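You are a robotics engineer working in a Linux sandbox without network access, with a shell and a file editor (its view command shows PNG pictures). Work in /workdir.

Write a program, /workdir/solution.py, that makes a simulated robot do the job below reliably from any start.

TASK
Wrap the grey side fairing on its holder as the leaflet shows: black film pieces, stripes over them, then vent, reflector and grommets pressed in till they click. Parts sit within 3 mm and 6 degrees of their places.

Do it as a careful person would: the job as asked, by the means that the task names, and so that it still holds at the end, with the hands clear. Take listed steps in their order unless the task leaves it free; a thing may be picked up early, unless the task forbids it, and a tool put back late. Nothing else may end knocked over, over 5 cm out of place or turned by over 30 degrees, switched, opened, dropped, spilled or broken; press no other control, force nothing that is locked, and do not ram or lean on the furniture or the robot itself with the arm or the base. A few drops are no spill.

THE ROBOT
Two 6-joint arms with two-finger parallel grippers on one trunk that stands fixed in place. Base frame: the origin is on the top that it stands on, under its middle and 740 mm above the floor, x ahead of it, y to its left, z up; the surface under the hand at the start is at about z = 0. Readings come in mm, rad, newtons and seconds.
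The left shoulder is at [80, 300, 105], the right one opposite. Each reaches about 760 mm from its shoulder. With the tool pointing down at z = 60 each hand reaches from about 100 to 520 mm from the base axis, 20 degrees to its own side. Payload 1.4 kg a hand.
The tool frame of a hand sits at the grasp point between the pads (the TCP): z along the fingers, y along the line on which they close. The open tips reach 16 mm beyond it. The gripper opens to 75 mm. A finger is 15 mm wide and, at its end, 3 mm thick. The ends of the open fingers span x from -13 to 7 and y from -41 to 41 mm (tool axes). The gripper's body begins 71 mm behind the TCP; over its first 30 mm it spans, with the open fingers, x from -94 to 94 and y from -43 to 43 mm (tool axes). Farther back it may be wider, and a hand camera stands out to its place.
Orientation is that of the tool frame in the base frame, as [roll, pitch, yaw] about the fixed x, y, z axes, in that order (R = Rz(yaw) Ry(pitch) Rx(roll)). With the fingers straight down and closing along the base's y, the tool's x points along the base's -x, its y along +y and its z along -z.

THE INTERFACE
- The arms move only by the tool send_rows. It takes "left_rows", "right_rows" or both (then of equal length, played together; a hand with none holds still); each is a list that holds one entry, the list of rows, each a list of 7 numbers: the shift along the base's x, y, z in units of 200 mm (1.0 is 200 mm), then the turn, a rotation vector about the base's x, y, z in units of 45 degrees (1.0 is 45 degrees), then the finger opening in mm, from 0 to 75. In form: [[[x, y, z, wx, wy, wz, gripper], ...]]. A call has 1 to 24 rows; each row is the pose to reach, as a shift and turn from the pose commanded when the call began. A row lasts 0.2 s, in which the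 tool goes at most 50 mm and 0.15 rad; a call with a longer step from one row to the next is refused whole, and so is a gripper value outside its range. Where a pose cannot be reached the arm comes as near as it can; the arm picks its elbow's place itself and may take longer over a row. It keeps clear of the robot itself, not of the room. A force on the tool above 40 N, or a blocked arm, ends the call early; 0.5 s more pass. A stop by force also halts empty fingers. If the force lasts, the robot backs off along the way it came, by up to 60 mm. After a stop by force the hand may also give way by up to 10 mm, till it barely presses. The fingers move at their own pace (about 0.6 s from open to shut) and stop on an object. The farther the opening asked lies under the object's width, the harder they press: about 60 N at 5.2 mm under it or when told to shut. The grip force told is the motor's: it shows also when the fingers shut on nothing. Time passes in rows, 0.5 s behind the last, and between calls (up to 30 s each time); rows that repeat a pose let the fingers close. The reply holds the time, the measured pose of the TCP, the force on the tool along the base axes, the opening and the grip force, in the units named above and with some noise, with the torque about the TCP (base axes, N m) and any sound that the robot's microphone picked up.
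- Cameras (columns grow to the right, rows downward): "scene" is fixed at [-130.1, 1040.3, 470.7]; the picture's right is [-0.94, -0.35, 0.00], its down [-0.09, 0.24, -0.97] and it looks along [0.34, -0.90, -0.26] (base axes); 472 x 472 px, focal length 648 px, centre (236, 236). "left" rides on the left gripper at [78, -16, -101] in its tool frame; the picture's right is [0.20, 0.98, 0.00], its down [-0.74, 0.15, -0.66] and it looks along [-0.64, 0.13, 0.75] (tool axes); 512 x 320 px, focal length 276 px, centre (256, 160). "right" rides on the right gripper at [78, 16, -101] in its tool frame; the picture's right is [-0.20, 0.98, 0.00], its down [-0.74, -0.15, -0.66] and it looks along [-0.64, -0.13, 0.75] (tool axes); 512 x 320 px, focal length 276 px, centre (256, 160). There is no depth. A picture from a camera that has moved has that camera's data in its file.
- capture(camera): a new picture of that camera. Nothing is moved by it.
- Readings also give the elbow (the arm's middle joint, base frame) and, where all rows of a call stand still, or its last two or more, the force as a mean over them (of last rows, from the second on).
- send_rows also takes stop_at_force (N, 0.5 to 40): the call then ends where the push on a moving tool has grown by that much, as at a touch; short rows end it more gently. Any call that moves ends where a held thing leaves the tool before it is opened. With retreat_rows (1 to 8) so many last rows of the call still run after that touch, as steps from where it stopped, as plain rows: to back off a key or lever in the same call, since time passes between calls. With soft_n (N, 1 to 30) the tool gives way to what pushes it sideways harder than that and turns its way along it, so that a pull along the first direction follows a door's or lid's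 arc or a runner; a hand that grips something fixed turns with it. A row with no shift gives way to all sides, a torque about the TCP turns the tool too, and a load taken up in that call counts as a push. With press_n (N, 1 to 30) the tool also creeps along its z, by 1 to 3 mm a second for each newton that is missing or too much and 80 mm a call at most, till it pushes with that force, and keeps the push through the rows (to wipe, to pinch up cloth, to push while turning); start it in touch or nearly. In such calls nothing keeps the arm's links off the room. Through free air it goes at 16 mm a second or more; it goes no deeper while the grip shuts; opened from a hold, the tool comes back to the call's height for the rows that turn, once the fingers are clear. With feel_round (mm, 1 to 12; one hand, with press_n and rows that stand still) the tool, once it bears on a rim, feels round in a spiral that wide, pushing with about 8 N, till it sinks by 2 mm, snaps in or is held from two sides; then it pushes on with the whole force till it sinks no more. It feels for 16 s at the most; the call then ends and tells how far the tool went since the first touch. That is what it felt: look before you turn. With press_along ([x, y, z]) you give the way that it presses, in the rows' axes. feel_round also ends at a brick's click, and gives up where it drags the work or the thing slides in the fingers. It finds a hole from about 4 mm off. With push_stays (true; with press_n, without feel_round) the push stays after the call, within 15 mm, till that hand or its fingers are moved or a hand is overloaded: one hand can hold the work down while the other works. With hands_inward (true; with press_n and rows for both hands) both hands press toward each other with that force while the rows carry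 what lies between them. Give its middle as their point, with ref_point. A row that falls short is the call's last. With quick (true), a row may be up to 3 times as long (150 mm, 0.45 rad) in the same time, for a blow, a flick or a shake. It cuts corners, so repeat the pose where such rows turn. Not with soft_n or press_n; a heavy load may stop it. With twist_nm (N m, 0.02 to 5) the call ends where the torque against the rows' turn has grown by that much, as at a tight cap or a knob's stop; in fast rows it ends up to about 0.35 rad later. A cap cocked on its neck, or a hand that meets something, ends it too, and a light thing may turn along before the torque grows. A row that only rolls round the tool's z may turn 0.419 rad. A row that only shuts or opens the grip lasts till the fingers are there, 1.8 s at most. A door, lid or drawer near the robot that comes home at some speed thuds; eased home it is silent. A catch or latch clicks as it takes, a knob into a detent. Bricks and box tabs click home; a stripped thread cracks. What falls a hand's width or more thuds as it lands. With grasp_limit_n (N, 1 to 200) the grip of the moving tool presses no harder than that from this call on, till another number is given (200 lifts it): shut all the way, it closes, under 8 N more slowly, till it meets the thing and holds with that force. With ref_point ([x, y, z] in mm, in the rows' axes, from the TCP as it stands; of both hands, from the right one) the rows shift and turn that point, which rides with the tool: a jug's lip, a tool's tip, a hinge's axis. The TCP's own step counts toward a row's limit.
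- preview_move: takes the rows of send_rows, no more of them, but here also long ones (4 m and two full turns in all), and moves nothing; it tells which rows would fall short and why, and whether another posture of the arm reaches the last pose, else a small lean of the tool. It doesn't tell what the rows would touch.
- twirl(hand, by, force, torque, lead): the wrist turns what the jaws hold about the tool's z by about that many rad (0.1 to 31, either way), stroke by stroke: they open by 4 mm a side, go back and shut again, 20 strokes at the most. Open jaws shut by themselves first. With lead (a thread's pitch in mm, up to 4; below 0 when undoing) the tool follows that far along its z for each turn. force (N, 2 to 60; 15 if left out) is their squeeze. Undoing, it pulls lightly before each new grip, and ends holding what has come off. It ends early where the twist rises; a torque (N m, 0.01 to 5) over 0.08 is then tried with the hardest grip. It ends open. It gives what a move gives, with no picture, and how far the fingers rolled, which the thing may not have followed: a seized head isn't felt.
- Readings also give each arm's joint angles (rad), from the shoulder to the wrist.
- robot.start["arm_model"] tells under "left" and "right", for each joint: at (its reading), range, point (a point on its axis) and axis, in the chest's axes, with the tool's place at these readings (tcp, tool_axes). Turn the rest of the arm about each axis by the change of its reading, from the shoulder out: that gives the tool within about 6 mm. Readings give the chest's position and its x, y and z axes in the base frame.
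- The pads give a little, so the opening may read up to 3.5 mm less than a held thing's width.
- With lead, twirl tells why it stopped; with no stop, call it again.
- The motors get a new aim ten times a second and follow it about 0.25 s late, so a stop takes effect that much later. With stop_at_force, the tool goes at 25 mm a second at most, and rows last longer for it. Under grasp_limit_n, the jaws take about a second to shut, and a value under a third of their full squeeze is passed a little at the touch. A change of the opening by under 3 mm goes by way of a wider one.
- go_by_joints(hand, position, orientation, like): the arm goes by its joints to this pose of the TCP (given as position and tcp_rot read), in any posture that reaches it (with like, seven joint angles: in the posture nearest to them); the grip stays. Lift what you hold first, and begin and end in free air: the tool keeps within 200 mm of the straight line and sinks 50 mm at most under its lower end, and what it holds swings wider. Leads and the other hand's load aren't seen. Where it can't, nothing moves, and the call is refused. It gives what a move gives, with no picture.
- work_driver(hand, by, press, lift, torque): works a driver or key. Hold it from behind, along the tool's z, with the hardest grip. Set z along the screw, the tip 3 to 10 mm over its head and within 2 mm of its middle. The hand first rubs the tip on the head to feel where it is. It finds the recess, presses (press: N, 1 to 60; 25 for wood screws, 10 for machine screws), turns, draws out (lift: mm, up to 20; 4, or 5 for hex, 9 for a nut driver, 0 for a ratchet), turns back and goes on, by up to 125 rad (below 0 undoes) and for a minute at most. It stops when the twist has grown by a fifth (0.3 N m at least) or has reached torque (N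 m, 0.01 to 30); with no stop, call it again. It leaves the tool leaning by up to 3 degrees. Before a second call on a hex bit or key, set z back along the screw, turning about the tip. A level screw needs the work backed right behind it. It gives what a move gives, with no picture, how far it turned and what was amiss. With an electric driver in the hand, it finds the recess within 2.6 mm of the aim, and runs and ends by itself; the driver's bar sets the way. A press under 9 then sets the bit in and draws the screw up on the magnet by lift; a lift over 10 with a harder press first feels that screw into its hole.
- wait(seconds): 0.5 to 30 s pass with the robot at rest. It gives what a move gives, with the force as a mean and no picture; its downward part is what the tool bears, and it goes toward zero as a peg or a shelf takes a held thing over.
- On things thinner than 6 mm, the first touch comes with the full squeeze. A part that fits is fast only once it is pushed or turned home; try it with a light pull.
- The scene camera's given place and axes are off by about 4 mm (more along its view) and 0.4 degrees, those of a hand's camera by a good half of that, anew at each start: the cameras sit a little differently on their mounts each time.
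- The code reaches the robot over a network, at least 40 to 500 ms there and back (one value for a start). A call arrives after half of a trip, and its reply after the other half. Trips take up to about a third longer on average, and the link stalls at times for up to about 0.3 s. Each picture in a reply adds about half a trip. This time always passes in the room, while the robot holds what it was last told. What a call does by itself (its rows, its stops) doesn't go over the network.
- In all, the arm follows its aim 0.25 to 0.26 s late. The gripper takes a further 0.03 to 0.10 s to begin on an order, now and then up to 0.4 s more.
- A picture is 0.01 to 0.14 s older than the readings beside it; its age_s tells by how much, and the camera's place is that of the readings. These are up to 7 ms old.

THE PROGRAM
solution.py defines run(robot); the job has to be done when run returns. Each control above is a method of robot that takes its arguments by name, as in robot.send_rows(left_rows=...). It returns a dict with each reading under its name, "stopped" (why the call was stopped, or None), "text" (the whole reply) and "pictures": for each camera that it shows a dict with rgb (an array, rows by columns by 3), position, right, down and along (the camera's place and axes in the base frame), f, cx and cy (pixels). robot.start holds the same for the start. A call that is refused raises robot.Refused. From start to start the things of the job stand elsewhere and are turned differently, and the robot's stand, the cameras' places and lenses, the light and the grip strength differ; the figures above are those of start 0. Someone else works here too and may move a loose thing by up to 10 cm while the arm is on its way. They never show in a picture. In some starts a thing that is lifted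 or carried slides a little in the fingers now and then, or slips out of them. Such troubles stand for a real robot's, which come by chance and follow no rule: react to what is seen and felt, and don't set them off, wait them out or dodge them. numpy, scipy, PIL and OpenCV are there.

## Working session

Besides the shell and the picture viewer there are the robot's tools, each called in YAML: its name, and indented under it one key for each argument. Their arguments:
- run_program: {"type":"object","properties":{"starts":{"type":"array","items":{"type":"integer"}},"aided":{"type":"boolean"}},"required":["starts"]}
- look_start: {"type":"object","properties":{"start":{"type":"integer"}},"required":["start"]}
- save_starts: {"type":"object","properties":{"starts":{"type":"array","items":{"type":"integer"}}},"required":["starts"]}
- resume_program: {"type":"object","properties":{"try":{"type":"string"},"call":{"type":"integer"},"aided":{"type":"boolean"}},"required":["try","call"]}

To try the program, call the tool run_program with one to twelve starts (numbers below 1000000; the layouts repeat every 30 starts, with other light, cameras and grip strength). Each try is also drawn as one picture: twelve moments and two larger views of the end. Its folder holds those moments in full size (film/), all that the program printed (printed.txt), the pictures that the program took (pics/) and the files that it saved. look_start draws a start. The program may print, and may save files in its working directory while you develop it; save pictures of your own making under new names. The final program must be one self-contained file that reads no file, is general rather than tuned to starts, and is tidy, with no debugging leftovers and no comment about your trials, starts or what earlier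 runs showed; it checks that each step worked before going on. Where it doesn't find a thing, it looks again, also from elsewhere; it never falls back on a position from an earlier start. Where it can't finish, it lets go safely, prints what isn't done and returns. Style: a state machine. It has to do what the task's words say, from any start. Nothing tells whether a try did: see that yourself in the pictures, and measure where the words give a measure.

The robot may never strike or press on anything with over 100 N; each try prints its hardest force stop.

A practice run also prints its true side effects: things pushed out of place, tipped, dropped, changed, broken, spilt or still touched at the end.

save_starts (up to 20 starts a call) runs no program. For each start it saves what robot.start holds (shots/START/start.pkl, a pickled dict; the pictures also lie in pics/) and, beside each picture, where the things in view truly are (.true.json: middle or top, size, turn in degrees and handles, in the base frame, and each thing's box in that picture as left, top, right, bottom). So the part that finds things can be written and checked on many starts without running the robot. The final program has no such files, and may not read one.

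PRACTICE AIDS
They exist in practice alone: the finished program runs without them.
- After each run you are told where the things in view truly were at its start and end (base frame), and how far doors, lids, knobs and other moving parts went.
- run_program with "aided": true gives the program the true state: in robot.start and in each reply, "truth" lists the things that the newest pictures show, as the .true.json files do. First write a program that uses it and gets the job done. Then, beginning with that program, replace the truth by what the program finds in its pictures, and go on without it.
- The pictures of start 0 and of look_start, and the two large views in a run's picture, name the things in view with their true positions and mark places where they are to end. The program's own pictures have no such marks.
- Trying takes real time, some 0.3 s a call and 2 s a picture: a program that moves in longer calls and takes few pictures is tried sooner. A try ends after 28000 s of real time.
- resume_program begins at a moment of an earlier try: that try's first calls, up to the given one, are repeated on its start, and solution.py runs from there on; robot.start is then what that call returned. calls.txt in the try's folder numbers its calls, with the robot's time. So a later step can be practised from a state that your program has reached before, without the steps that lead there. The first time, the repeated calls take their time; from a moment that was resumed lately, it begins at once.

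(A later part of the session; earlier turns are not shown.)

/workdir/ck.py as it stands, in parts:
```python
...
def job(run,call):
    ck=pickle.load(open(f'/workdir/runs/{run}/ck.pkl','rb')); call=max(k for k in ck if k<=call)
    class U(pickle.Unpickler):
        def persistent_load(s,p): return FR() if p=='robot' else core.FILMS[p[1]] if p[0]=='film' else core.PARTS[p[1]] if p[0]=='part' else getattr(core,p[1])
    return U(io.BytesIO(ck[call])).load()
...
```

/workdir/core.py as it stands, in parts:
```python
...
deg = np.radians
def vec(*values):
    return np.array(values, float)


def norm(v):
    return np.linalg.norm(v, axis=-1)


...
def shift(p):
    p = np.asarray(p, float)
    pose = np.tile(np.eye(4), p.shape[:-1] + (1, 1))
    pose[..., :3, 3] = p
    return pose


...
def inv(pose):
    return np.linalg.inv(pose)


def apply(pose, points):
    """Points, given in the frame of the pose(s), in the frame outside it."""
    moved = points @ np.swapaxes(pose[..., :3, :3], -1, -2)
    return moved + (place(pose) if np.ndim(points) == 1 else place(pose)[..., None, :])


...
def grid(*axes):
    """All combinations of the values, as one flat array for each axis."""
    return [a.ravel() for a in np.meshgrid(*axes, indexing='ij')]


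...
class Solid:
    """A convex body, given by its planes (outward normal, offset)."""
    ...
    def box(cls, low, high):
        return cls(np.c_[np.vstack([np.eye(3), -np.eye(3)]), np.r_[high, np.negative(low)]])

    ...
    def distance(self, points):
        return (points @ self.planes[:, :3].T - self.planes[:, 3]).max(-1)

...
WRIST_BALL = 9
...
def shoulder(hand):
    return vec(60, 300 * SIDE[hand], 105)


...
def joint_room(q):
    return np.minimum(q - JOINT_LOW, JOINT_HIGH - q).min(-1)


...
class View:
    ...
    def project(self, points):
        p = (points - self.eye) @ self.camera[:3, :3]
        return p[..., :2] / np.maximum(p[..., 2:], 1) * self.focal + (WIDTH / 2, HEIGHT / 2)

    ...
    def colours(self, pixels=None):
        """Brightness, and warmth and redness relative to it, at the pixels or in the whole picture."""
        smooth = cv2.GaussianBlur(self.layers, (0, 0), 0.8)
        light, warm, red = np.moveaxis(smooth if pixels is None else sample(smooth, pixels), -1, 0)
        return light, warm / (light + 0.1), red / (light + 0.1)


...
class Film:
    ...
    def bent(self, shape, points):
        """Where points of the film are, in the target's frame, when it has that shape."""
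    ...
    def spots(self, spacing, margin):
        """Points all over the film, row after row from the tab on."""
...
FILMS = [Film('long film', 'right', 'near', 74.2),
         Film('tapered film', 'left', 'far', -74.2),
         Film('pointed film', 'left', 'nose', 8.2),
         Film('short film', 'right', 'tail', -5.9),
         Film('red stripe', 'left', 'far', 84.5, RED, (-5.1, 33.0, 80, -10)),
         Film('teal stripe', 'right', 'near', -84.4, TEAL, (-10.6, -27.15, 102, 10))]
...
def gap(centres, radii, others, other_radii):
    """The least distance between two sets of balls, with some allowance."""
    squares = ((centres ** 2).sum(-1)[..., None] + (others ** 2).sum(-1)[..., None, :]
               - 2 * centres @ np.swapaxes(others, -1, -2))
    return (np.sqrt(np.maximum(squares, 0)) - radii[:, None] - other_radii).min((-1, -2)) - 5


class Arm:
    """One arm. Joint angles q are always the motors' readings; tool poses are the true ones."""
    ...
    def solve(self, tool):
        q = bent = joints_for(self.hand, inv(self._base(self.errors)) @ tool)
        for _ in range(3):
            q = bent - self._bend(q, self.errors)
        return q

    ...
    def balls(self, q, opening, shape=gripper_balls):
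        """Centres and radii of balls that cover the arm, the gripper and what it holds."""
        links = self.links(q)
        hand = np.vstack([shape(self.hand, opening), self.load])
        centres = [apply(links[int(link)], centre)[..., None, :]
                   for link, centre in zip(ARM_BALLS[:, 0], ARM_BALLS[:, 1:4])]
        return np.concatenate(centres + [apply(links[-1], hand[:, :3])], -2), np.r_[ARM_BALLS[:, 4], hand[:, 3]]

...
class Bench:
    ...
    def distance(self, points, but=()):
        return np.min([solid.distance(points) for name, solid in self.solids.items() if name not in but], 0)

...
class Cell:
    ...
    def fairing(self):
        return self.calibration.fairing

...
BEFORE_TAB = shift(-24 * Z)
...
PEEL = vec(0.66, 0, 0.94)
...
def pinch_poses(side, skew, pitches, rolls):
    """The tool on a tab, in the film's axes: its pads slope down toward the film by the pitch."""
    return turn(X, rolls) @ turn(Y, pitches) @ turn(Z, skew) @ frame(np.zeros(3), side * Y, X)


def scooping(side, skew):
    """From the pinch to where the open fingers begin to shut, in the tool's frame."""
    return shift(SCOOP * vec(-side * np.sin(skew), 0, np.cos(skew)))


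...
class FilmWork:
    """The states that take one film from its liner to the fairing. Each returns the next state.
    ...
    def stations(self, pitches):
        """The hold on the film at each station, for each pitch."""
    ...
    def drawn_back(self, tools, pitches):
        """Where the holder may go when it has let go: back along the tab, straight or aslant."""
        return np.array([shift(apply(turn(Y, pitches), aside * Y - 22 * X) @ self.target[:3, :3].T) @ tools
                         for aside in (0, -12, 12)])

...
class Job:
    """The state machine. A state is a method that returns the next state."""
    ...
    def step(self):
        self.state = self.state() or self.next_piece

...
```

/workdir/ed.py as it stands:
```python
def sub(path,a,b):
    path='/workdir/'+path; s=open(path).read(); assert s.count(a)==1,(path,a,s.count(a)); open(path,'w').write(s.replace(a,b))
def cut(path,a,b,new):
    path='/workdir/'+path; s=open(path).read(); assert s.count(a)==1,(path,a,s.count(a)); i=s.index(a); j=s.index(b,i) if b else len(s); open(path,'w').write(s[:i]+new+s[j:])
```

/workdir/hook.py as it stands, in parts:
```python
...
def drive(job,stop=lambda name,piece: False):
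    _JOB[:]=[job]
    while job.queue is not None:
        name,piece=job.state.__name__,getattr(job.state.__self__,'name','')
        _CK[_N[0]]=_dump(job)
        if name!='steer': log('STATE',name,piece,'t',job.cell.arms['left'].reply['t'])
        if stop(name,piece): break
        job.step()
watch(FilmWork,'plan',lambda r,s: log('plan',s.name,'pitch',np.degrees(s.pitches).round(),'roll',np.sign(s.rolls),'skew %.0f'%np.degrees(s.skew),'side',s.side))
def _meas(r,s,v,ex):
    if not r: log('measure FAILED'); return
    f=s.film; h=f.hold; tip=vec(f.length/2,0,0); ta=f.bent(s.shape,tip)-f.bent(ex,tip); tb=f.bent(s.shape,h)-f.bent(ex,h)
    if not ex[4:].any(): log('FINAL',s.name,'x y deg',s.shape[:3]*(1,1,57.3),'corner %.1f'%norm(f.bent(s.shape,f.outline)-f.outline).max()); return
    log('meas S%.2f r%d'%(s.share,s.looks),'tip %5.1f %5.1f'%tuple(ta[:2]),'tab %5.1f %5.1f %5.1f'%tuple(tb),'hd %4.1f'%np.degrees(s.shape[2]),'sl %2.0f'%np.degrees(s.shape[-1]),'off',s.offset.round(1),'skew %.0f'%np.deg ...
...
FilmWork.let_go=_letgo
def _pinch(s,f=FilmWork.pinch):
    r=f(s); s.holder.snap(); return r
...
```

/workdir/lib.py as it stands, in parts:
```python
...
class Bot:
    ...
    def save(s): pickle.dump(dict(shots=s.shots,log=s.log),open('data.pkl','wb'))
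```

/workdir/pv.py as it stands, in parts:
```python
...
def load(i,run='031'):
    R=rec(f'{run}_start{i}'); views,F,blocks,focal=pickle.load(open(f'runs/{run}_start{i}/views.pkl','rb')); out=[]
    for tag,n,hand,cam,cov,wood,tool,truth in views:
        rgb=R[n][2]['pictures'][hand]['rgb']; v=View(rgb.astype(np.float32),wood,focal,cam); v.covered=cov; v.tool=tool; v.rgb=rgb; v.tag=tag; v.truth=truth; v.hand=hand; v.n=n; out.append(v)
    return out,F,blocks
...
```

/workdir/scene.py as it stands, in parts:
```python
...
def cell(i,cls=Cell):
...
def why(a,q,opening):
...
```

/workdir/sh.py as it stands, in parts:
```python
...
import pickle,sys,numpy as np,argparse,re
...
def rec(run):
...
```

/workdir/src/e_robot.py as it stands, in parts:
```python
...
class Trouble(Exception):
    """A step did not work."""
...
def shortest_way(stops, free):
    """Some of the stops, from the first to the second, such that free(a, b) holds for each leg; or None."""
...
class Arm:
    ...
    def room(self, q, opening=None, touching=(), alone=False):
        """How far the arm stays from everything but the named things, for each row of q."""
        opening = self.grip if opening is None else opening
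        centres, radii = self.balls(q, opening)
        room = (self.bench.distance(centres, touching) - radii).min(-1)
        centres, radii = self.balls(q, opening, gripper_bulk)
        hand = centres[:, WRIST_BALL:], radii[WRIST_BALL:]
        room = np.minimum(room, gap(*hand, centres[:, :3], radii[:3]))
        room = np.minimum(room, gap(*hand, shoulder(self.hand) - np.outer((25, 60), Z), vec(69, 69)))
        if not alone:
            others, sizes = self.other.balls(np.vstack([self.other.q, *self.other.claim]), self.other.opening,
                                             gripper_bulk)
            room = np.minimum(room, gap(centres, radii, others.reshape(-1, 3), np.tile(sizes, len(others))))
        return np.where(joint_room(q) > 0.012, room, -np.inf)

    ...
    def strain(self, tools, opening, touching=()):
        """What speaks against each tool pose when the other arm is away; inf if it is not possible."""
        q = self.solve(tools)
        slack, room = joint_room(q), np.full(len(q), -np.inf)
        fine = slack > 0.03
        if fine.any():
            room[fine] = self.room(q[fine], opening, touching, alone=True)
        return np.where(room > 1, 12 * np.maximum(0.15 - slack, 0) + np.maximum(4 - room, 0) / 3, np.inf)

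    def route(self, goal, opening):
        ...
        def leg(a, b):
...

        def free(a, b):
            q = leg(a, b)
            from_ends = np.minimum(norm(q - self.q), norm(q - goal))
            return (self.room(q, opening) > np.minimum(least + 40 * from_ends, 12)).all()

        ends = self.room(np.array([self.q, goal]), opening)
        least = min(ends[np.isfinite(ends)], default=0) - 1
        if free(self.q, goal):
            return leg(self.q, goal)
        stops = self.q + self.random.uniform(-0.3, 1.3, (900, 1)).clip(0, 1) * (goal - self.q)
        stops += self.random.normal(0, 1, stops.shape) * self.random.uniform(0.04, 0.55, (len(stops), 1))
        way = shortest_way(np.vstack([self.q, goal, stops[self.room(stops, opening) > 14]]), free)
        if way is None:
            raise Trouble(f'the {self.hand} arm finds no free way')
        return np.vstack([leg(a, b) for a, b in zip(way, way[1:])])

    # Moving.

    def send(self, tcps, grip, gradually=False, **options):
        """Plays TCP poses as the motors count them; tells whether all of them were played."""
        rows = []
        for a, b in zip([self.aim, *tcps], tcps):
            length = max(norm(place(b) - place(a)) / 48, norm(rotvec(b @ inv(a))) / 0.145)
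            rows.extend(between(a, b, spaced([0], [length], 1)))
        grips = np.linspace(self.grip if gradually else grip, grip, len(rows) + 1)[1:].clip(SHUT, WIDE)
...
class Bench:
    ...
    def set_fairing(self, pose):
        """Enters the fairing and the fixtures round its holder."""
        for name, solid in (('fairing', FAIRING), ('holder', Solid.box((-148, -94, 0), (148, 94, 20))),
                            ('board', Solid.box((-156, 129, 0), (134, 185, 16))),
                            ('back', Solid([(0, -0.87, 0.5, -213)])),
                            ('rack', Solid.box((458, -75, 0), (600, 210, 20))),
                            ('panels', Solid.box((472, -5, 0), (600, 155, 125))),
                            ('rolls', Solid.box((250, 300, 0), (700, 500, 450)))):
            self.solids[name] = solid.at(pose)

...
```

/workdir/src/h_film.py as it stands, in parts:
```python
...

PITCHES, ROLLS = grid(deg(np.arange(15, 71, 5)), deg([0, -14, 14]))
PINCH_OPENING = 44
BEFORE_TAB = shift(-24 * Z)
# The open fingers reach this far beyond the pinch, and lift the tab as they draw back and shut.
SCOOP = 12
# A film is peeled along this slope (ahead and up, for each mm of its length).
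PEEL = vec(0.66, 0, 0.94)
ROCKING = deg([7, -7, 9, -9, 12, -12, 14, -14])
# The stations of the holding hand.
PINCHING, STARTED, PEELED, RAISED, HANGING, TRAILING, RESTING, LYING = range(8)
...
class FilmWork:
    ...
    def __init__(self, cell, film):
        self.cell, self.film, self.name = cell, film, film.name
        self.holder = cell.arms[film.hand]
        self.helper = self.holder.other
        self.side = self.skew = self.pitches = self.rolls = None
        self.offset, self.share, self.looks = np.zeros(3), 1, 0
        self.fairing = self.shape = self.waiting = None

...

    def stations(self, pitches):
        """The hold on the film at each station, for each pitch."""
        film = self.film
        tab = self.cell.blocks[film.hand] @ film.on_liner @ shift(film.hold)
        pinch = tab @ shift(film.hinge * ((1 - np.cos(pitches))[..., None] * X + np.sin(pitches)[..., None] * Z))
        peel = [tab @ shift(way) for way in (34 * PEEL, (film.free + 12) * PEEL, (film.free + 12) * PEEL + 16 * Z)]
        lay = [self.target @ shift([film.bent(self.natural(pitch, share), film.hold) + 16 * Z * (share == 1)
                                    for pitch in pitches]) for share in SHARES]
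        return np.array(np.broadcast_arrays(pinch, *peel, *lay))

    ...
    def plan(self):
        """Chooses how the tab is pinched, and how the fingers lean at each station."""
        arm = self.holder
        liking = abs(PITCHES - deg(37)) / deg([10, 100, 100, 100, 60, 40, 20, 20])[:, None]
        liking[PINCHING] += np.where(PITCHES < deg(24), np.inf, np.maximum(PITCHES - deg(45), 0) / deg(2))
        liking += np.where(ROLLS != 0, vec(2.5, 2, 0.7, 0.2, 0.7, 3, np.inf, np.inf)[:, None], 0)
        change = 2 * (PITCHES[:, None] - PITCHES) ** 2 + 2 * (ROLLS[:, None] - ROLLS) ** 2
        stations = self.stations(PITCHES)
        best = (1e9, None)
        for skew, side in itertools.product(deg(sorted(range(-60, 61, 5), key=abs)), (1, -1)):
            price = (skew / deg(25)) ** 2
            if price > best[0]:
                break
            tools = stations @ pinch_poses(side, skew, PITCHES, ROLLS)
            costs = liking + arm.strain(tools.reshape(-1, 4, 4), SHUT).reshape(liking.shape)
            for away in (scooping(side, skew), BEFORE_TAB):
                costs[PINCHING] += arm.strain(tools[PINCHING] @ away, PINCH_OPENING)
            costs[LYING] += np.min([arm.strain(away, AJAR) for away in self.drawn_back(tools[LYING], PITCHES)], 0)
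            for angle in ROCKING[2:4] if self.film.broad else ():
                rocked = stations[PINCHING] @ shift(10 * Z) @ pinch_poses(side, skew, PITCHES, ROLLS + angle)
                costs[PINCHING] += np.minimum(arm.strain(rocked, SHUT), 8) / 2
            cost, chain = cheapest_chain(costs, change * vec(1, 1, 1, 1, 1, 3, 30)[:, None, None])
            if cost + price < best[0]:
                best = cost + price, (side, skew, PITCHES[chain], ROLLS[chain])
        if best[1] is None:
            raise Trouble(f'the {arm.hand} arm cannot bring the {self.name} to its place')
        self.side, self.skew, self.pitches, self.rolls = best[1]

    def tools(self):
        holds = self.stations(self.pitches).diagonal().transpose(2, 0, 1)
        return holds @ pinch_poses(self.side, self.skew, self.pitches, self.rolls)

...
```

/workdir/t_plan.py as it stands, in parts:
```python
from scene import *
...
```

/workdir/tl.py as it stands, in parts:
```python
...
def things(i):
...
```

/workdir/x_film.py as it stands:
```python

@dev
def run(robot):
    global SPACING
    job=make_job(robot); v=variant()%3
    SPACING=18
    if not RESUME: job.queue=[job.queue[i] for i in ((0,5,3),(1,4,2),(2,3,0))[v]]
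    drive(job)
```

```bash
cd /workdir; cat > t_f.py <<'E'
from scene import *
import sys,core
i,k,side=map(int,sys.argv[1:4]); c=cell(i); f=FILMS[k]; w=FilmWork(c,f); arm=w.holder
P,Rr=grid(deg(np.arange(15,81,5)),deg([0,-14,14]))
st=w.stations(P)
def parts(q,op):
    ce,ra=arm.balls(q,op); b=(arm.bench.distance(ce)-ra).min(-1)
    ce,ra=arm.balls(q,op,gripper_bulk); hand=ce[:,WRIST_BALL:],ra[WRIST_BALL:]
    return b,gap(*hand,ce[:,:3],ra[:3]),gap(*hand,shoulder(arm.hand)-np.outer((25,60),Z),vec(69,69))
def best(tools,op,mask):
    q=[arm.solve(t) for t in tools]
    j=np.min([joint_room(x) for x in q],0)
    pr=np.min([parts(x,op) for x in q],0); r=pr.min(0)
    s=np.where(mask,np.minimum(j*100-2,r),-999); b=s.argmax()
    return 'p%2.0f r%3.0f j%5.2f %s'%(np.degrees(P[b]),np.degrees(Rr[b]),j[b],pr[:,b].round().astype(int))
for skew in map(int,sys.argv[4:]):
    t=st@pinch_poses(side,deg(skew),P,Rr)
    m=(P>deg(24))&(abs(Rr)<deg(15))&(P<deg(71))
    print(skew,'pinch',best([t[0],t[0]@scooping(side,deg(skew)),t[0]@BEFORE_TAB],44,m),'|peel',best([t[2]],0,P>0),best([t[3]],0,P>0),'| rest',best([t[6]],0,(Rr==0)&m),'| lie',best([t[7]],0,(Rr==0)&m),'| away',*[best([t[7],a],8,(Rr==0)&m) for a in w.drawn_back(t[7],P)[:3]])
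E
python3 t_f.py 0 5 1  -10 -5 0 5 10; python3 t_f.py 9 1 1 30 35 40 45 ;  python3 t_f.py 9 1 -1 -15 -10 -5 0
```

```text
-10 pinch p65 r-14 j 0.93 [  6 161 180] |peel p70 r-14 j 0.59 [ 55 184 266] p65 r-14 j 0.61 [ 59 182 266] | rest p70 r  0 j 0.54 [44 35  5] | lie p70 r  0 j 0.44 [ 11  38 -16] | away p70 r  0 j 0.44 [ 10  22 -16] p70 r  0 j 0.44 [ 10  28 -16] p70 r  0 j 0.44 [ 10  18 -20]
-5 pinch p60 r-14 j 0.88 [  2 153 179] |peel p65 r-14 j 0.57 [ 54 172 265] p55 r-14 j 0.68 [ 59 172 257] | rest p70 r  0 j 0.60 [45 30 13] | lie p70 r  0 j 0.50 [12 33 -9] | away p70 r  0 j 0.50 [11 18 -9] p70 r  0 j 0.50 [11 24 -9] p70 r  0 j 0.50 [ 11  14 -13]
0 pinch p60 r-14 j 0.76 [ -3 148 188] |peel p55 r-14 j 0.62 [ 52 161 256] p50 r-14 j 0.65 [ 58 158 256] | rest p70 r  0 j 0.61 [45 26 21] | lie p70 r  0 j 0.57 [12 29 -1] | away p70 r  0 j 0.57 [11 15 -1] p70 r  0 j 0.57 [11 21 -1] p70 r  0 j 0.57 [11 10 -4]
5 pinch p65 r-14 j 0.57 [ -7 141 207] |peel p50 r-14 j 0.57 [ 51 147 255] p45 r-14 j 0.59 [ 57 143 255] | rest p70 r  0 j 0.56 [45 24 30] | lie p70 r  0 j 0.64 [12 25  8] | away p70 r  0 j 0.57 [10 13  8] p70 r  0 j 0.58 [10 19  8] p70 r  0 j 0.57 [10  8  6]
10 pinch p65 r-14 j 0.45 [-10 126 216] |peel p45 r-14 j 0.50 [ 49 131 255] p35 r-14 j 0.59 [ 56 129 248] | rest p70 r  0 j 0.50 [44 22 40] | lie p70 r  0 j 0.62 [11 22 18] | away p70 r  0 j 0.52 [10 12 18] p70 r  0 j 0.52 [10 18 18] p70 r  0 j 0.52 [10  7 16]
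30 pinch p45 r-14 j 0.38 [ 12  63 103] |peel p25 r-14 j 0.42 [120  94 203] p20 r-14 j 0.41 [120  94 204] | rest p25 r  0 j 0.09 [ 50 142 149] | lie p30 r  0 j-0.06 [  2 115 103] | away p25 r  0 j-0.09 [-10 111  94] p25 r  0 j-0.08 [-10 106  88] p25 r  0 j-0.10 [-10 111  94]
35 pinch p45 r-14 j 0.26 [ 12  60 113] |peel p15 r-14 j 0.28 [116  84 197] p15 r-14 j 0.21 [116  79 206] | rest p25 r  0 j 0.17 [ 58 137 141] | lie p30 r  0 j 0.03 [  5 110  93] | away p25 r  0 j 0.02 [ -5 106  85] p25 r  0 j 0.03 [ -5 100  77] p25 r  0 j 0.01 [ -5 106  85]
40 pinch p45 r-14 j 0.15 [ 12  56 125] |peel p20 r-14 j 0.00 [111  62 214] p20 r-14 j-0.07 [111  57 223] | rest p25 r  0 j 0.22 [ 65 133 135] | lie p30 r  0 j 0.10 [  4 105  85] | away p30 r  0 j 0.03 [  1 105  85] p30 r  0 j 0.04 [  1 100  78] p30 r  0 j 0.02 [  1 105  85]
45 pinch p45 r-14 j 0.03 [ 11  50 136] |peel p25 r-14 j-0.23 [105  45 231] p25 r-14 j-0.31 [103  42 240] | rest p25 r  0 j 0.27 [ 68 131 131] | lie p35 r  0 j 0.10 [  4 106  87] | away p35 r  0 j 0.04 [  1 105  87] p35 r  0 j 0.05 [  1 100  80] p30 r  0 j 0.09 [  0 102  79]
-15 pinch p25 r 14 j 0.12 [ 7 77 42] |peel p15 r 14 j 0.56 [110 154 170] p15 r 14 j 0.56 [110 162 181] | rest p30 r  0 j-0.30 [ 24  43 236] | lie p45 r  0 j-0.07 [ -9  50 210] | away p40 r  0 j-0.16 [-16  40 202] p45 r  0 j-0.13 [-11  42 206] p40 r  0 j-0.19 [-16  41 202]
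-10 pinch p70 r-14 j 0.03 [  2 116  93] |peel p15 r 14 j 0.53 [111 155 170] p15 r 14 j 0.53 [110 162 182] | rest p25 r  0 j-0.09 [ 29  51 217] | lie p50 r  0 j 0.06 [  5  63 207] | away p45 r  0 j-0.02 [ -3  53 199] p50 r  0 j-0.01 [  2  54 205] p45 r  0 j-0.04 [ -3  54 199]
-5 pinch p70 r-14 j-0.02 [  3 120  96] |peel p15 r 14 j 0.50 [112 157 173] p15 r 14 j 0.50 [111 164 184] | rest p25 r  0 j 0.16 [ 21  67 208] | lie p60 r  0 j 0.12 [ 11  77 212] | away p50 r  0 j 0.10 [  7  66 197] p55 r  0 j 0.09 [  8  67 203] p50 r  0 j 0.08 [  7  67 197]
0 pinch p70 r-14 j-0.08 [  3 125  99] |peel p15 r 14 j 0.47 [113 159 176] p15 r 14 j 0.47 [113 166 187] | rest p25 r  0 j 0.38 [ 31  84 200] | lie p70 r  0 j 0.15 [ 12  89 216] | away p60 r  0 j 0.15 [  9  80 202] p65 r  0 j 0.13 [ 10  80 209] p60 r  0 j 0.13 [  9  81 202]
```

```bash
cd /workdir; python3 - <<'E'
from scene import *
c=cell(0)
for t in c.things:
    p=apply(inv(c.fairing),vec(*t['centre']))
    print(t['name'],p.round(),t.get('size'),t.get('yaw'))
f=FILMS[5]; w=FilmWork(c,f); arm=w.holder
for skew in (0,5,10):
  for p,r in ((35,0),(45,-14),(60,-14)):
    t=w.stations(deg([p]))[0,0]@pinch_poses(1,deg(skew),deg(p),deg(r))
    for T in (t@scooping(1,deg(skew)),t@BEFORE_TAB):
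        q=arm.solve(T); ce,ra=arm.balls(q[None],44); d={n:(s.distance(ce[0])-ra) for n,s in arm.bench.solids.items()}; n=min(d,key=lambda n:d[n].min()); k=d[n].argmin()
        print(skew,p,r,n,d[n].min().round(1),k,len(ra),ra[k],apply(inv(c.fairing),ce[0,k]).round())
E
ls start0/pics
```

```text
long black film piece [249.  98.  70.] [166.0, 42.0, 0.0] -175.0
teal vinyl stripe [409.  82.  70.] [102.0, 12.0, 0.0] -175.0
tapered black film piece [-300.   -8.   70.] [156.0, 41.0, 0.0] -12.0
red vinyl stripe [-462.  -12.   70.] [80.0, 12.0, 0.0] -12.0
pointed black film piece [-385.  -26.   70.] [75.0, 71.0, 0.0] -12.0
short black film piece [334.  53.  70.] [61.0, 81.0, 0.0] -175.0
black vent grille [-27. 209.  10.] [65.0, 28.0, 19.0] -94.0
rubber grommet [111. 220.   9.] [19.0, 19.0, 17.0] -144.0
rubber grommet [ -2. 110.   9.] [19.0, 19.0, 17.0] 175.0
liner block [-365.   37.   35.] [210.0, 168.0, 70.0] -102.0
orange felt squeegee [ 225. -173.    5.] [100.0, 75.0, 9.0] -88.0
liner block [320. 131.  35.] [210.0, 168.0, 70.0] -85.0
stepped side panel [479.  76.  64.] [6.0, 146.0, 117.0] -90.0
stepped side panel [524.  76.  64.] [6.0, 146.0, 117.0] -90.0
slotted rack [524.  67.   9.] [124.0, 274.0, 18.0] -90.0
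teal header sign [569.  67.  40.] [250.0, 3.0, 72.0] 0.0
0 35 0 panels -10.0 154 168 16.0 [503. -11. 123.]
0 35 0 panels 9.9 73 168 3.3600000000000003 [464.   6. 138.]
0 45 -14 panels -8.4 111 168 4.760000000000001 [479.  -1. 119.]
0 45 -14 panels 12.2 75 168 3.3600000000000003 [456. -16. 123.]
0 60 -14 panels -3.1 91 168 4.2 [471.  11. 125.]
0 60 -14 panels 14.7 76 168 3.3600000000000003 [454. -15. 134.]
5 35 0 panels -17.1 154 168 16.0 [511.  -4. 118.]
5 35 0 panels 7.3 73 168 3.3600000000000003 [470.  10. 136.]
5 45 -14 panels -13.5 111 168 4.760000000000001 [486.   4. 116.]
5 45 -14 panels 5.8 75 168 3.3600000000000003 [463. -13. 122.]
5 60 -14 panels -8.2 91 168 4.2 [477.  14. 121.]
5 60 -14 panels 8.1 76 168 3.3600000000000003 [461. -12. 132.]
10 35 0 panels -24.6 154 168 16.0 [517.   4. 114.]
10 35 0 panels 4.1 154 168 16.0 [524. -25. 134.]
10 45 -14 panels -17.3 91 168 4.2 [485.  12. 105.]
10 45 -14 panels 0.2 75 168 3.3600000000000003 [469.  -9. 119.]
10 60 -14 panels -12.4 91 168 4.2 [482.  18. 117.]
10 60 -14 panels 1.8 76 168 3.3600000000000003 [467.  -9. 129.]
000_left.json
000_left.png
000_right.json
000_right.png
000_scene.json
000_scene.png
```

View /workdir/start0/pics/000_right.png

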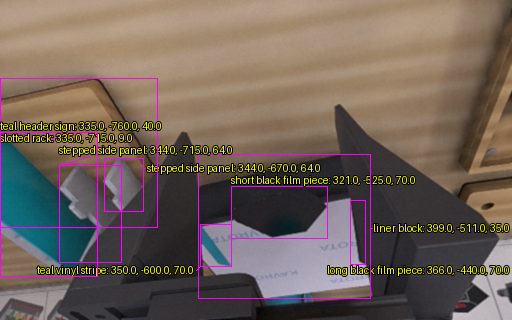

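```bash
cd /workdir; python3 - <<'E'
import pickle,numpy as np,cv2
from PIL import Image
ims=[]
for i in (0,20,7,9):
    s=pickle.load(open(f'shots/{i}/start.pkl','rb')); p=s['pictures']['scene']
    import tl
    t=[t for t in tl.things(i) if 'stepped' in t['name']]
    if not t: continue
    c=np.array(t[0]['centre'])-p['position']; u=p['cx']+p['f']*(c@p['right'])/(c@p['along']); v=p['cy']+p['f']*(c@p['down'])/(c@p['along'])
    u,v=int(u),int(v); print(i,t[0]['centre'],u,v)
    im=np.pad(p['rgb'],((60,60),(60,60),(0,0)))[v+15:v+105,u+15:u+105]
    ims.append(cv2.resize(im,None,fx=4,fy=4,interpolation=cv2.INTER_CUBIC))
Image.fromarray(np.hstack(ims)).save('v/m.png')
E
```

```text
0 [344.0, -670.0, 64.0] 292 213
20 [344.0, -620.0, 64.0] 247 197
7 [394.0, -720.0, 64.0] 406 226
9 [394.0, -420.0, 64.0] 482 240
```

View /workdir/v/m.png

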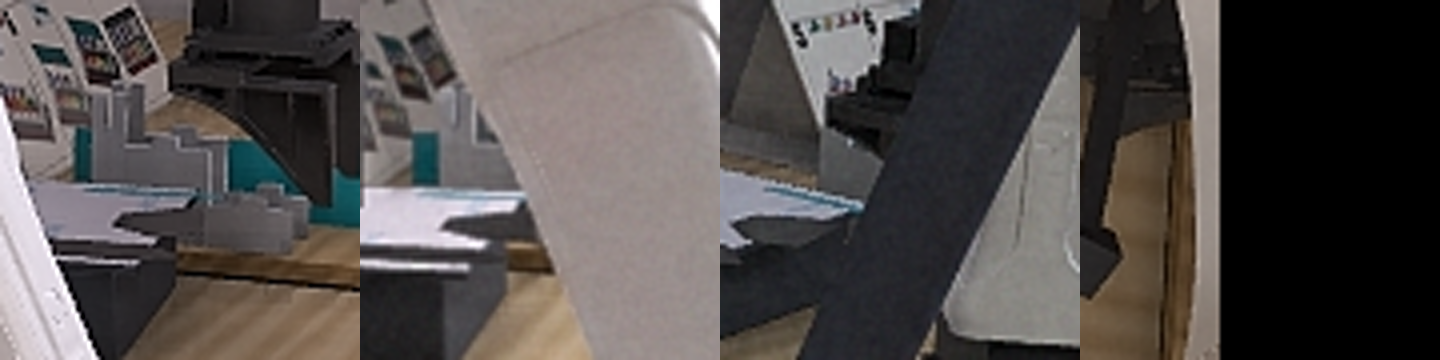

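```bash
cd /workdir; python3 - <<'E'
from scene import *
print({(t['yaw'],)+tuple(apply(inv(c.fairing),vec(*t['centre'])).round()) for c in map(cell,range(30)) for t in c.things if 'stepped' in t['name'] or 'sign' in t['name']})
from ed import *
sub('src/e_robot.py',"""                            ('panels', Solid.box((472, -5, 0), (600, 155, 125))),
""","""                            ('panels', Solid([*Solid.box((472, -5, 0), (531, 155, 125)).planes, (0, -0.57, 0.82, 43)])),
                            ('sign', Solid.box((560, -62, 0), (580, 196, 80))),
""")
sub('src/e_robot.py',"""        fine = slack > 0.03
        if fine.any():
            room[fine] = self.room(q[fine], opening, touching, alone=True)
        return np.where(room > 1, 12 * np.maximum(0.15 - slack, 0) + np.maximum(4 - room, 0) / 3, np.inf)""","""        fine = slack > 0.02
        if fine.any():
            room[fine] = self.room(q[fine], opening, touching, alone=True)
        tight = 12 * np.maximum(0.15 - slack, 0) + np.maximum(4 - room, 0) / 3 + 4 * np.maximum(1 - room, 0)
        return np.where(room > -1.5, tight, np.inf)""")
sub('src/h_film.py',"deg(np.arange(15, 71, 5))","deg(np.arange(10, 71, 5))")
E
python3 build.py; python3 t_plan.py 0 & python3 t_plan.py 9; wait;  python3 t_f.py 9 1 1 30 35 40 45
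```

```text
{(-90.0, np.float64(479.0), np.float64(76.0), np.float64(64.0)), (0.0, np.float64(569.0), np.float64(67.0), np.float64(40.0)), (-90.0, np.float64(524.0), np.float64(76.0), np.float64(64.0))}
9 +1 p35/35/35 s15 5l0|FAIL|-1 p40/65/65 s0 2l58|+1 p35/65/65 s0 1l68|-1 p40/35/35 s5 2l15|+1 p35/35/35 s0 2l0
0 +1 p35/55/50 s20 5l15|+1 p55/35/35 s-10r 4l15|-1 p50/60/60 s-30 2l30|+1 p35/55/55 s-5 2l68|-1 p45/50/50 s-10 2l30|+1 p40/60/60 s10 2l30
30 pinch p45 r-14 j 0.38 [ 12  63 103] |peel p25 r-14 j 0.42 [120  94 203] p20 r-14 j 0.41 [120  94 204] | rest p25 r  0 j 0.09 [ 50 142 149] | lie p30 r  0 j-0.06 [  2 115 103] | away p25 r  0 j-0.09 [-10 111  94] p25 r  0 j-0.08 [-10 106  88] p25 r  0 j-0.10 [-10 111  94]
35 pinch p45 r-14 j 0.26 [ 12  60 113] |peel p15 r-14 j 0.28 [116  84 197] p15 r-14 j 0.21 [116  79 206] | rest p25 r  0 j 0.17 [ 58 137 141] | lie p30 r  0 j 0.03 [  5 110  93] | away p25 r  0 j 0.02 [ -5 106  85] p25 r  0 j 0.03 [ -5 100  77] p25 r  0 j 0.01 [ -5 106  85]
40 pinch p45 r-14 j 0.15 [ 12  56 125] |peel p20 r-14 j 0.00 [111  62 214] p20 r-14 j-0.07 [111  57 223] | rest p25 r  0 j 0.22 [ 65 133 135] | lie p30 r  0 j 0.10 [  4 105  85] | away p30 r  0 j 0.03 [  1 105  85] p30 r  0 j 0.04 [  1 100  78] p30 r  0 j 0.02 [  1 105  85]
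45 pinch p45 r-14 j 0.03 [ 11  50 136] |peel p25 r-14 j-0.23 [105  45 231] p25 r-14 j-0.31 [103  42 240] | rest p25 r  0 j 0.27 [ 68 131 131] | lie p35 r  0 j 0.10 [  4 106  87] | away p35 r  0 j 0.04 [  1 105  87] p35 r  0 j 0.05 [  1 100  80] p30 r  0 j 0.09 [  0 102  79]
```

```bash
cd /workdir; python3 - <<'E'
from scene import *
c=cell(9); f=FILMS[1]; w=FilmWork(c,f); arm=w.holder
tab=c.blocks['left']@f.on_liner@shift(f.hold)
P,Rr=grid(deg(np.arange(0,71,5)),deg([0,-14,14,-28,28]))
for skew in (35,40):
  for name,way in (('70',(f.free+12)*PEEL),('70 up',(f.free+12)*PEEL+16*Z),('60',(f.free+12)*vec(.5,0,.866)),('60 up',(f.free+12)*vec(.5,0,.866)+16*Z),('90',(f.free+12)*vec(1,0,1)),('110',(f.free+12)*vec(1.34,0,.94)),('half',80*PEEL)):
    t=tab@shift(way)@pinch_poses(1,deg(skew),P,Rr); q=arm.solve(t); j=joint_room(q)
    out=[]
    for m in (abs(Rr)<deg(15),Rr<9):
        b=np.where(m,j,-9).argmax(); out.append('j %.2f p%.0f r%.0f %s'%(j[b],np.degrees(P[b]),np.degrees(Rr[b]),np.degrees(q[b]).round()))
    print(skew,name,*out)
E
```

```text
35 70 j 0.28 p15 r-14 [-23.  22.  80.  72. -70.   2.] j 0.42 p15 r-28 [-22.  15.  84.  64. -61.   3.]
35 70 up j 0.22 p10 r-14 [-24.  23.  78.  75. -74.  -2.] j 0.36 p10 r-28 [-22.  16.  80.  67. -66.  -2.]
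35 60 j 0.18 p20 r-14 [-26.  21.  83.  78. -66.  -2.] j 0.36 p15 r-28 [-25.  13.  88.  68. -62.  -4.]
35 60 up j 0.11 p20 r-14 [-26.  21.  79.  81. -66.  -2.] j 0.29 p15 r-28 [-25.  14.  84.  71. -62.  -4.]
35 90 j 0.41 p20 r-14 [-17.  26.  71.  64. -64.  20.] j 0.50 p15 r-28 [-16.  20.  76.  57. -59.  14.]
35 110 j 0.45 p25 r-14 [-11.  34.  59.  62. -58.  31.] j 0.59 p20 r-28 [-10.  28.  65.  54. -52.  24.]
35 half j 0.29 p25 r-14 [-29.  20.  95.  71. -61.  -4.] j 0.50 p25 r-28 [-27.  11. 101.  59. -54.  -1.]
40 70 j 0.00 p20 r-14 [-22.  29.  68.  88. -66.  -4.] j 0.19 p20 r-28 [-20.  21.  73.  77. -57.  -0.]
40 70 up j -0.07 p20 r-14 [-22.  30.  63.  92. -66.  -4.] j 0.12 p15 r-28 [-21.  23.  69.  81. -61.  -5.]
40 60 j -0.04 p25 r-14 [-25.  27.  72.  90. -62.  -5.] j 0.17 p25 r-28 [-23.  18.  77.  78. -54.  -1.]
40 60 up j -0.10 p25 r-14 [-25.  28.  68.  94. -62.  -5.] j 0.10 p25 r-28 [-23.  19.  73.  82. -54.  -1.]
40 90 j 0.23 p10 r-14 [-17.  34.  64.  75. -73.   4.] j 0.33 p5 r-28 [-16.  29.  66.  69. -68.  -2.]
40 110 j 0.35 p15 r-14 [-12.  40.  55.  65. -68.  21.] j 0.45 p10 r-28 [-11.  35.  58.  61. -62.  13.]
40 half j 0.12 p30 r-14 [-27.  25.  86.  81. -57.  -6.] j 0.34 p30 r-28 [-25.  15.  93.  68. -50.  -2.]
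```

```bash
cd /workdir; python3 - <<'E'
from ed import *
p='src/h_film.py'
sub(p,'''# A film is peeled along this slope (ahead and up, for each mm of its length).
PEEL = vec(0.66, 0, 0.94)
''','''# A film is peeled at one of these angles to its liner.
PEEL_ANGLES = deg([70, 90])
''')
sub(p,"        self.side = self.skew = self.pitches = self.rolls = None\n","        self.angle = self.side = self.skew = self.pitches = self.rolls = None\n")
sub(p,"    def stations(self, pitches):","    def stations(self, angle, pitches):")
sub(p,"        peel = [tab @ shift(way) for way in (34 * PEEL, (film.free + 12) * PEEL, (film.free + 12) * PEEL + 16 * Z)]",
"""        slope = vec(1 - np.cos(angle), 0, np.sin(angle))
        peel = [tab @ shift(way) for way in (34 * slope, (film.free + 12) * slope, (film.free + 12) * slope + 16 * Z)]""")
cut(p,"        stations = self.stations(PITCHES)","            costs = liking +",'''        stations = {angle: self.stations(angle, PITCHES) for angle in PEEL_ANGLES}
        best = (1e9, None)
        for price, angle, skew, side in sorted(((skew / deg(25)) ** 2 + 6 * (angle != PEEL_ANGLES[0]), angle, skew, side)
                                               for angle in PEEL_ANGLES for skew in SKEWS for side in (1, -1)):
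            if price > best[0]:
                break
            tools = stations[angle] @ pinch_poses(side, skew, PITCHES, ROLLS)
''')
sub(p,"""            for angle in ROCKING[2:4] if self.film.broad else ():
                rocked = stations[PINCHING] @ shift(10 * Z) @ pinch_poses(side, skew, PITCHES, ROLLS + angle)
""","""            for rock in ROCKING[2:4] if self.film.broad else ():
                rocked = stations[angle][PINCHING] @ shift(10 * Z) @ pinch_poses(side, skew, PITCHES, ROLLS + rock)
""")
sub(p,"best = cost + price, (side, skew, PITCHES[chain], ROLLS[chain])","best = cost + price, (angle, side, skew, PITCHES[chain], ROLLS[chain])")
sub(p,"        self.side, self.skew, self.pitches, self.rolls = best[1]","        self.angle, self.side, self.skew, self.pitches, self.rolls = best[1]")
sub(p,"holds = self.stations(self.pitches).diagonal()","holds = self.stations(self.angle, self.pitches).diagonal()")
sub(p,"PINCH_OPENING = 44\n","SKEWS = deg(np.arange(-60, 61, 5))\nPINCH_OPENING = 44\n")
sub('hook.py',"'side',s.side))","'side',s.side,'angle %.0f'%np.degrees(s.angle)))")
E
python3 build.py; time python3 t_plan.py 9; grep -n -B12 "Trouble" runs/046_start74/log.txt | cut -c1-150 | tail -40
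```

```text
9 +1 p35/35/35 s15 5l0|+1 p40/30/30 s40r 4l15|-1 p40/65/65 s0 2l58|+1 p35/65/65 s0 1l68|-1 p40/35/35 s5 2l15|+1 p35/35/35 s0 2l0
34-    self.calibrate(arm)
35-    ~~~~~~~~~~~~~~^^^^^
36-  File "solution.py", line 1386, in calibrate
37-    view = arm.look_at(apply(self.fairing, RIM + 2 * Z), 280, vec(*toward) * (1, side, 1), AJAR,
38-                       wrist=side * vec(*wrist), stiffness=1.5)
39-  File "solution.py", line 1003, in look_at
40-    self.travel(tool, grip, rest=2)
41-    ~~~~~~~~~~~^^^^^^^^^^^^^^^^^^^^
42-  File "solution.py", line 923, in travel
43-    if not self.follow(self.route(self.solve(tool), widest), grip=grip, **options):
44-                       ~~~~~~~~~~^^^^^^^^^^^^^^^^^^^^^^^^^^
45-  File "solution.py", line 858, in route
46:    raise Trouble(f'the {self.hand} arm finds no free way')
47:<run_path>.Trouble: the right arm finds no free way
real	0m41.585s
user	0m41.461s
sys	0m0.308s
```

```bash
cd /workdir; head -32 runs/046_start74/log.txt | cut -c1-150; cat ck.py; python3 - <<'E'
from ck import *
R=rec('046_start74')
import numpy as np
from core import *
k=max(R); print(k,R[k][0]); 
for i in sorted(R):
    o=R[i][2]
    if R[i][0]!='capture': print(i,np.round(o['right_position']),np.round(np.degrees(o['right_joint angles'])))
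E
```

```text
[0] cwd /workdir/runs/046_start74
[0] STATE survey  t 0.0
[5]    fit fit_fairing 218/298 [-11.51 -12.45  17.14  -0.45  -4.09  -2.05]
[7]    fit fit_fairing 194/241 [-2.47  1.19 -2.22 -0.73 -0.7  -0.22]
[9]    fit fit_fairing 215/282 [-0.26  2.67  2.08  0.81  0.2   0.22]
[11]    fit fit_fairing 210/256 [-0.95 -0.96 -1.86  0.22  0.15 -0.  ]
[13]    fit fit_fairing 171/254 [ 1.18 -1.39 -0.48  0.26  0.02 -0.24]
[16]    fit fit_fairing 145/214 [-1.47  0.76  0.09 -0.13  0.62 -0.03]
[18]    fit fit_fairing 200/241 [-0.66 -0.01  0.03 -0.05 -0.11  0.08]
[20]    fit fit_fairing 211/245 [-0.68  0.18 -0.27  0.21 -0.15  0.07]
[22]    fit fit_fairing 207/255 [-0.43 -0.2  -0.29  0.2  -0.06  0.09]
[22]    fit calibrate 1360/1636 [ 1.93  1.25 -0.95  0.   -0.   -0.  ]
[25]    fit fit_fairing 49/293 [ 0.33 -4.09 14.41  9.4   6.63  3.75]
[25]    fit fit_fairing 241/292 [  9.49 -14.75  20.17   2.28   1.87   6.98]
[27]    fit fit_fairing 219/265 [ 2.92 -1.8  -2.3   0.1   0.22 -0.01]
[29]    fit fit_fairing 219/256 [10.    0.19 -0.99  0.15 -0.39 -0.22]
[29] Traceback (most recent call last):
  File "solution.py", line 2194, in run
    try: main(_Robot(robot))
         ~~~~^^^^^^^^^^^^^^^
  File "solution.py", line 2274, in run
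    drive(job)
    ~~~~~^^^^^
  File "solution.py", line 2221, in drive
    job.step()
    ~~~~~~~~^^
  File "solution.py", line 2153, in step
    self.state = self.state() or self.next_piece
                 ~~~~~~~~~~^^
  File "solution.py", line 2140, in survey
    self.cell.survey()
    ~~~~~~~~~~~~~~~~^^
"""load(RUN) -> (namespace, {call: job loader}, rec)"""
import pickle,io,runpy,os,sys,numpy as np,core
from sh import rec
class FR:
    class Refused(Exception): pass
def job(run,call):
    ck=pickle.load(open(f'/workdir/runs/{run}/ck.pkl','rb')); call=max(k for k in ck if k<=call)
    class U(pickle.Unpickler):
        def persistent_load(s,p): return FR() if p=='robot' else core.FILMS[p[1]] if p[0]=='film' else core.PARTS[p[1]] if p[0]=='part' else getattr(core,p[1])
    return U(io.BytesIO(ck[call])).load()
def view(J,R,call):
    """the view of that capture, with the arms as they stood"""
    for a in J.cell.arms.values():
        a.take_in(R[max(k for k in R if k<call and R[k][0]!='capture')][2])
    h=R[call][1]['camera']; pic=R[call][2]['pictures'][h]
    v=J.cell.arms[h].view_of(pic); v.rgb=pic['rgb']; return v
29 capture
0 [ 398. -296.  118.] [ 0. 27.  0. 74. 81. 90.  0.]
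1 [ 398. -296.  118.] [ 1. 27.  0. 74. 81. 90.  0.]
2 [ 393. -296.  191.] [ 1.  6.  0. 83. 71. 90.  1.]
3 [ 321. -377.  224.] [-13. -19.   0. 102.  63.  92. -17.]
4 [ 320. -377.  223.] [-13. -19.   0. 102.  63.  92. -17.]
6 [ 320. -377.  223.] [-13. -19.   0. 102.  63.  92. -17.]
8 [ 320. -377.  223.] [-13. -19.   0. 102.  63.  92. -17.]
10 [ 320. -378.  223.] [-13. -19.   0. 102.  63.  92. -17.]
12 [ 320. -378.  223.] [-13. -19.   0. 102.  63.  92. -17.]
14 [ 320. -378.  223.] [-13. -19.   0. 102.  63.  92. -17.]
15 [ 320. -378.  223.] [-13. -19.   0. 102.  63.  92. -17.]
17 [ 320. -378.  223.] [-13. -19.   0. 102.  63.  92. -17.]
19 [ 320. -378.  223.] [-13. -19.   0. 102.  63.  92. -17.]
21 [ 320. -378.  223.] [-13. -19.   0. 102.  63.  92. -17.]
23 [ 320. -377.  223.] [-13. -19.   0. 102.  62.  92. -17.]
24 [ 182. -121.  253.] [ 46. -19.   0.  91.  84.  86.  33.]
26 [254. -63. 176.] [45.  7.  0. 85. 76. 83. 15.]
28 [283. -67. 189.] [  65.  -16.    0.  117.   52.  114. -109.]
```

```bash
cd /workdir; cat > replay.py <<'E'
"""a robot that gives the recorded replies"""
from ck import *
class End(Exception): pass
class Replay:
    class Refused(Exception): pass
    def __init__(s,run,call=0): s.R=rec(run); s.n=call; s.start=s.R[0][2] if 0 in s.R else None
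    def __getattr__(s,name):
        if name.startswith('_'): raise AttributeError(name)
        def call(**k):
            s.n+=1
            if s.n not in s.R or s.R[s.n][0]!=name: raise End((s.n,name))
            return s.R[s.n][2]
        return call
def resumed(run,call):
    J=job(run,call); r=Replay(run,call)
    for a in J.cell.arms.values(): a.robot=r
    return J
E
python3 - <<'E'
from replay import *
from core import *
from scene import why
f=Arm.route
def route(s,goal,op):
    try: return f(s,goal,op)
    except Trouble:
        print(why(s,s.q,op),s.room(s.q[None],op)); print(why(s,goal,op),s.room(goal[None],op))
        q=s.q+np.linspace(0,1,15)[:,None]*(goal-s.q); print(s.room(q,op).round(),s.room(q,op,alone=True).round()); print(why(s,q[5],op)); raise
Arm.route=route
J=Job(Replay('046_start74'))
try: J.step()
except Exception as e: print(repr(e))
E
```

```text
q [  65.  -16.  117.   52.   24. -109.] jroom 0.15 room 8.7 unknown 8.7 ball 0/168 [8.71]
q [ 27.   1.  99.  69. -28.  19.] jroom 0.33 room 12.1 unknown 12.1 ball 0/168 [12.05]
[  9.   9.  10.  10.   4.  -2.  -6.  -9. -10.  -9.  -8.  -4.   2.  10.  12.] [  9.   9.  10.  10.   4.  -2.  -6.  -9. -10.  -9.  -8.  -4.   2.  10.  12.]
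q [ 52. -10. 111.  58.   5. -64.] jroom 0.52 room -1.8 unknown -1.8 ball 18/168
Trouble('the right arm finds no free way')
```

```bash
cd /workdir; python3 - <<'E'
from ed import *
p='src/e_robot.py'
sub(p,"room = (self.bench.distance(centres, touching) - radii).min(-1)","room = (self.bench.distance(centres, touching) - radii)[:, 1:].min(-1)")
cut(p,"        def free(a, b):","    # Moving.",'''        def free(a, b):
            q = leg(a, b)
            from_ends = np.minimum(norm(q - self.q), norm(q - goal))
            return (self.room(q, opening) > np.minimum(least + 3.3 * margin * from_ends, margin)).all()

        ends = self.room(np.array([self.q, goal]), opening)
        least = min(ends[np.isfinite(ends)], default=0) - 1
        for margin in (12, 9, 5):
            if free(self.q, goal):
                return leg(self.q, goal)
            stops = self.q + self.random.uniform(-0.3, 1.3, (900, 1)).clip(0, 1) * (goal - self.q)
            stops += self.random.normal(0, 1, stops.shape) * self.random.uniform(0.04, 0.55, (len(stops), 1))
            way = shortest_way(np.vstack([self.q, goal, stops[self.room(stops, opening) > margin + 2]]), free)
            if way is not None:
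                return np.vstack([leg(a, b) for a, b in zip(way, way[1:])])
        raise Trouble(f'the {self.hand} arm finds no free way')

''')
sub('hook.py',"""'corner %.1f'%norm(f.bent(s.shape,f.outline)-f.outline).max()); return""","""'corner %.1f'%norm(f.bent(s.shape,f.outline)-f.outline).max(),'col',np.percentile(v.colours(v.project(apply(s.fairing@f.target,f.bent(s.shape,f.spots(5,3))))),(10,50,90),axis=1).T.ravel().round(1)); return""")
sub('hook.py',"if name!='steer':","if name not in ('steer','lower'):")
sub('hook.py',"def _pinch(s,f=FilmWork.pinch):","def _peel(s,f=FilmWork.peel):\n    r=f(s); return r\ndef _pinch(s,f=FilmWork.pinch):")
E
python3 build.py dev x_film.py
```

```text
(no output)
```

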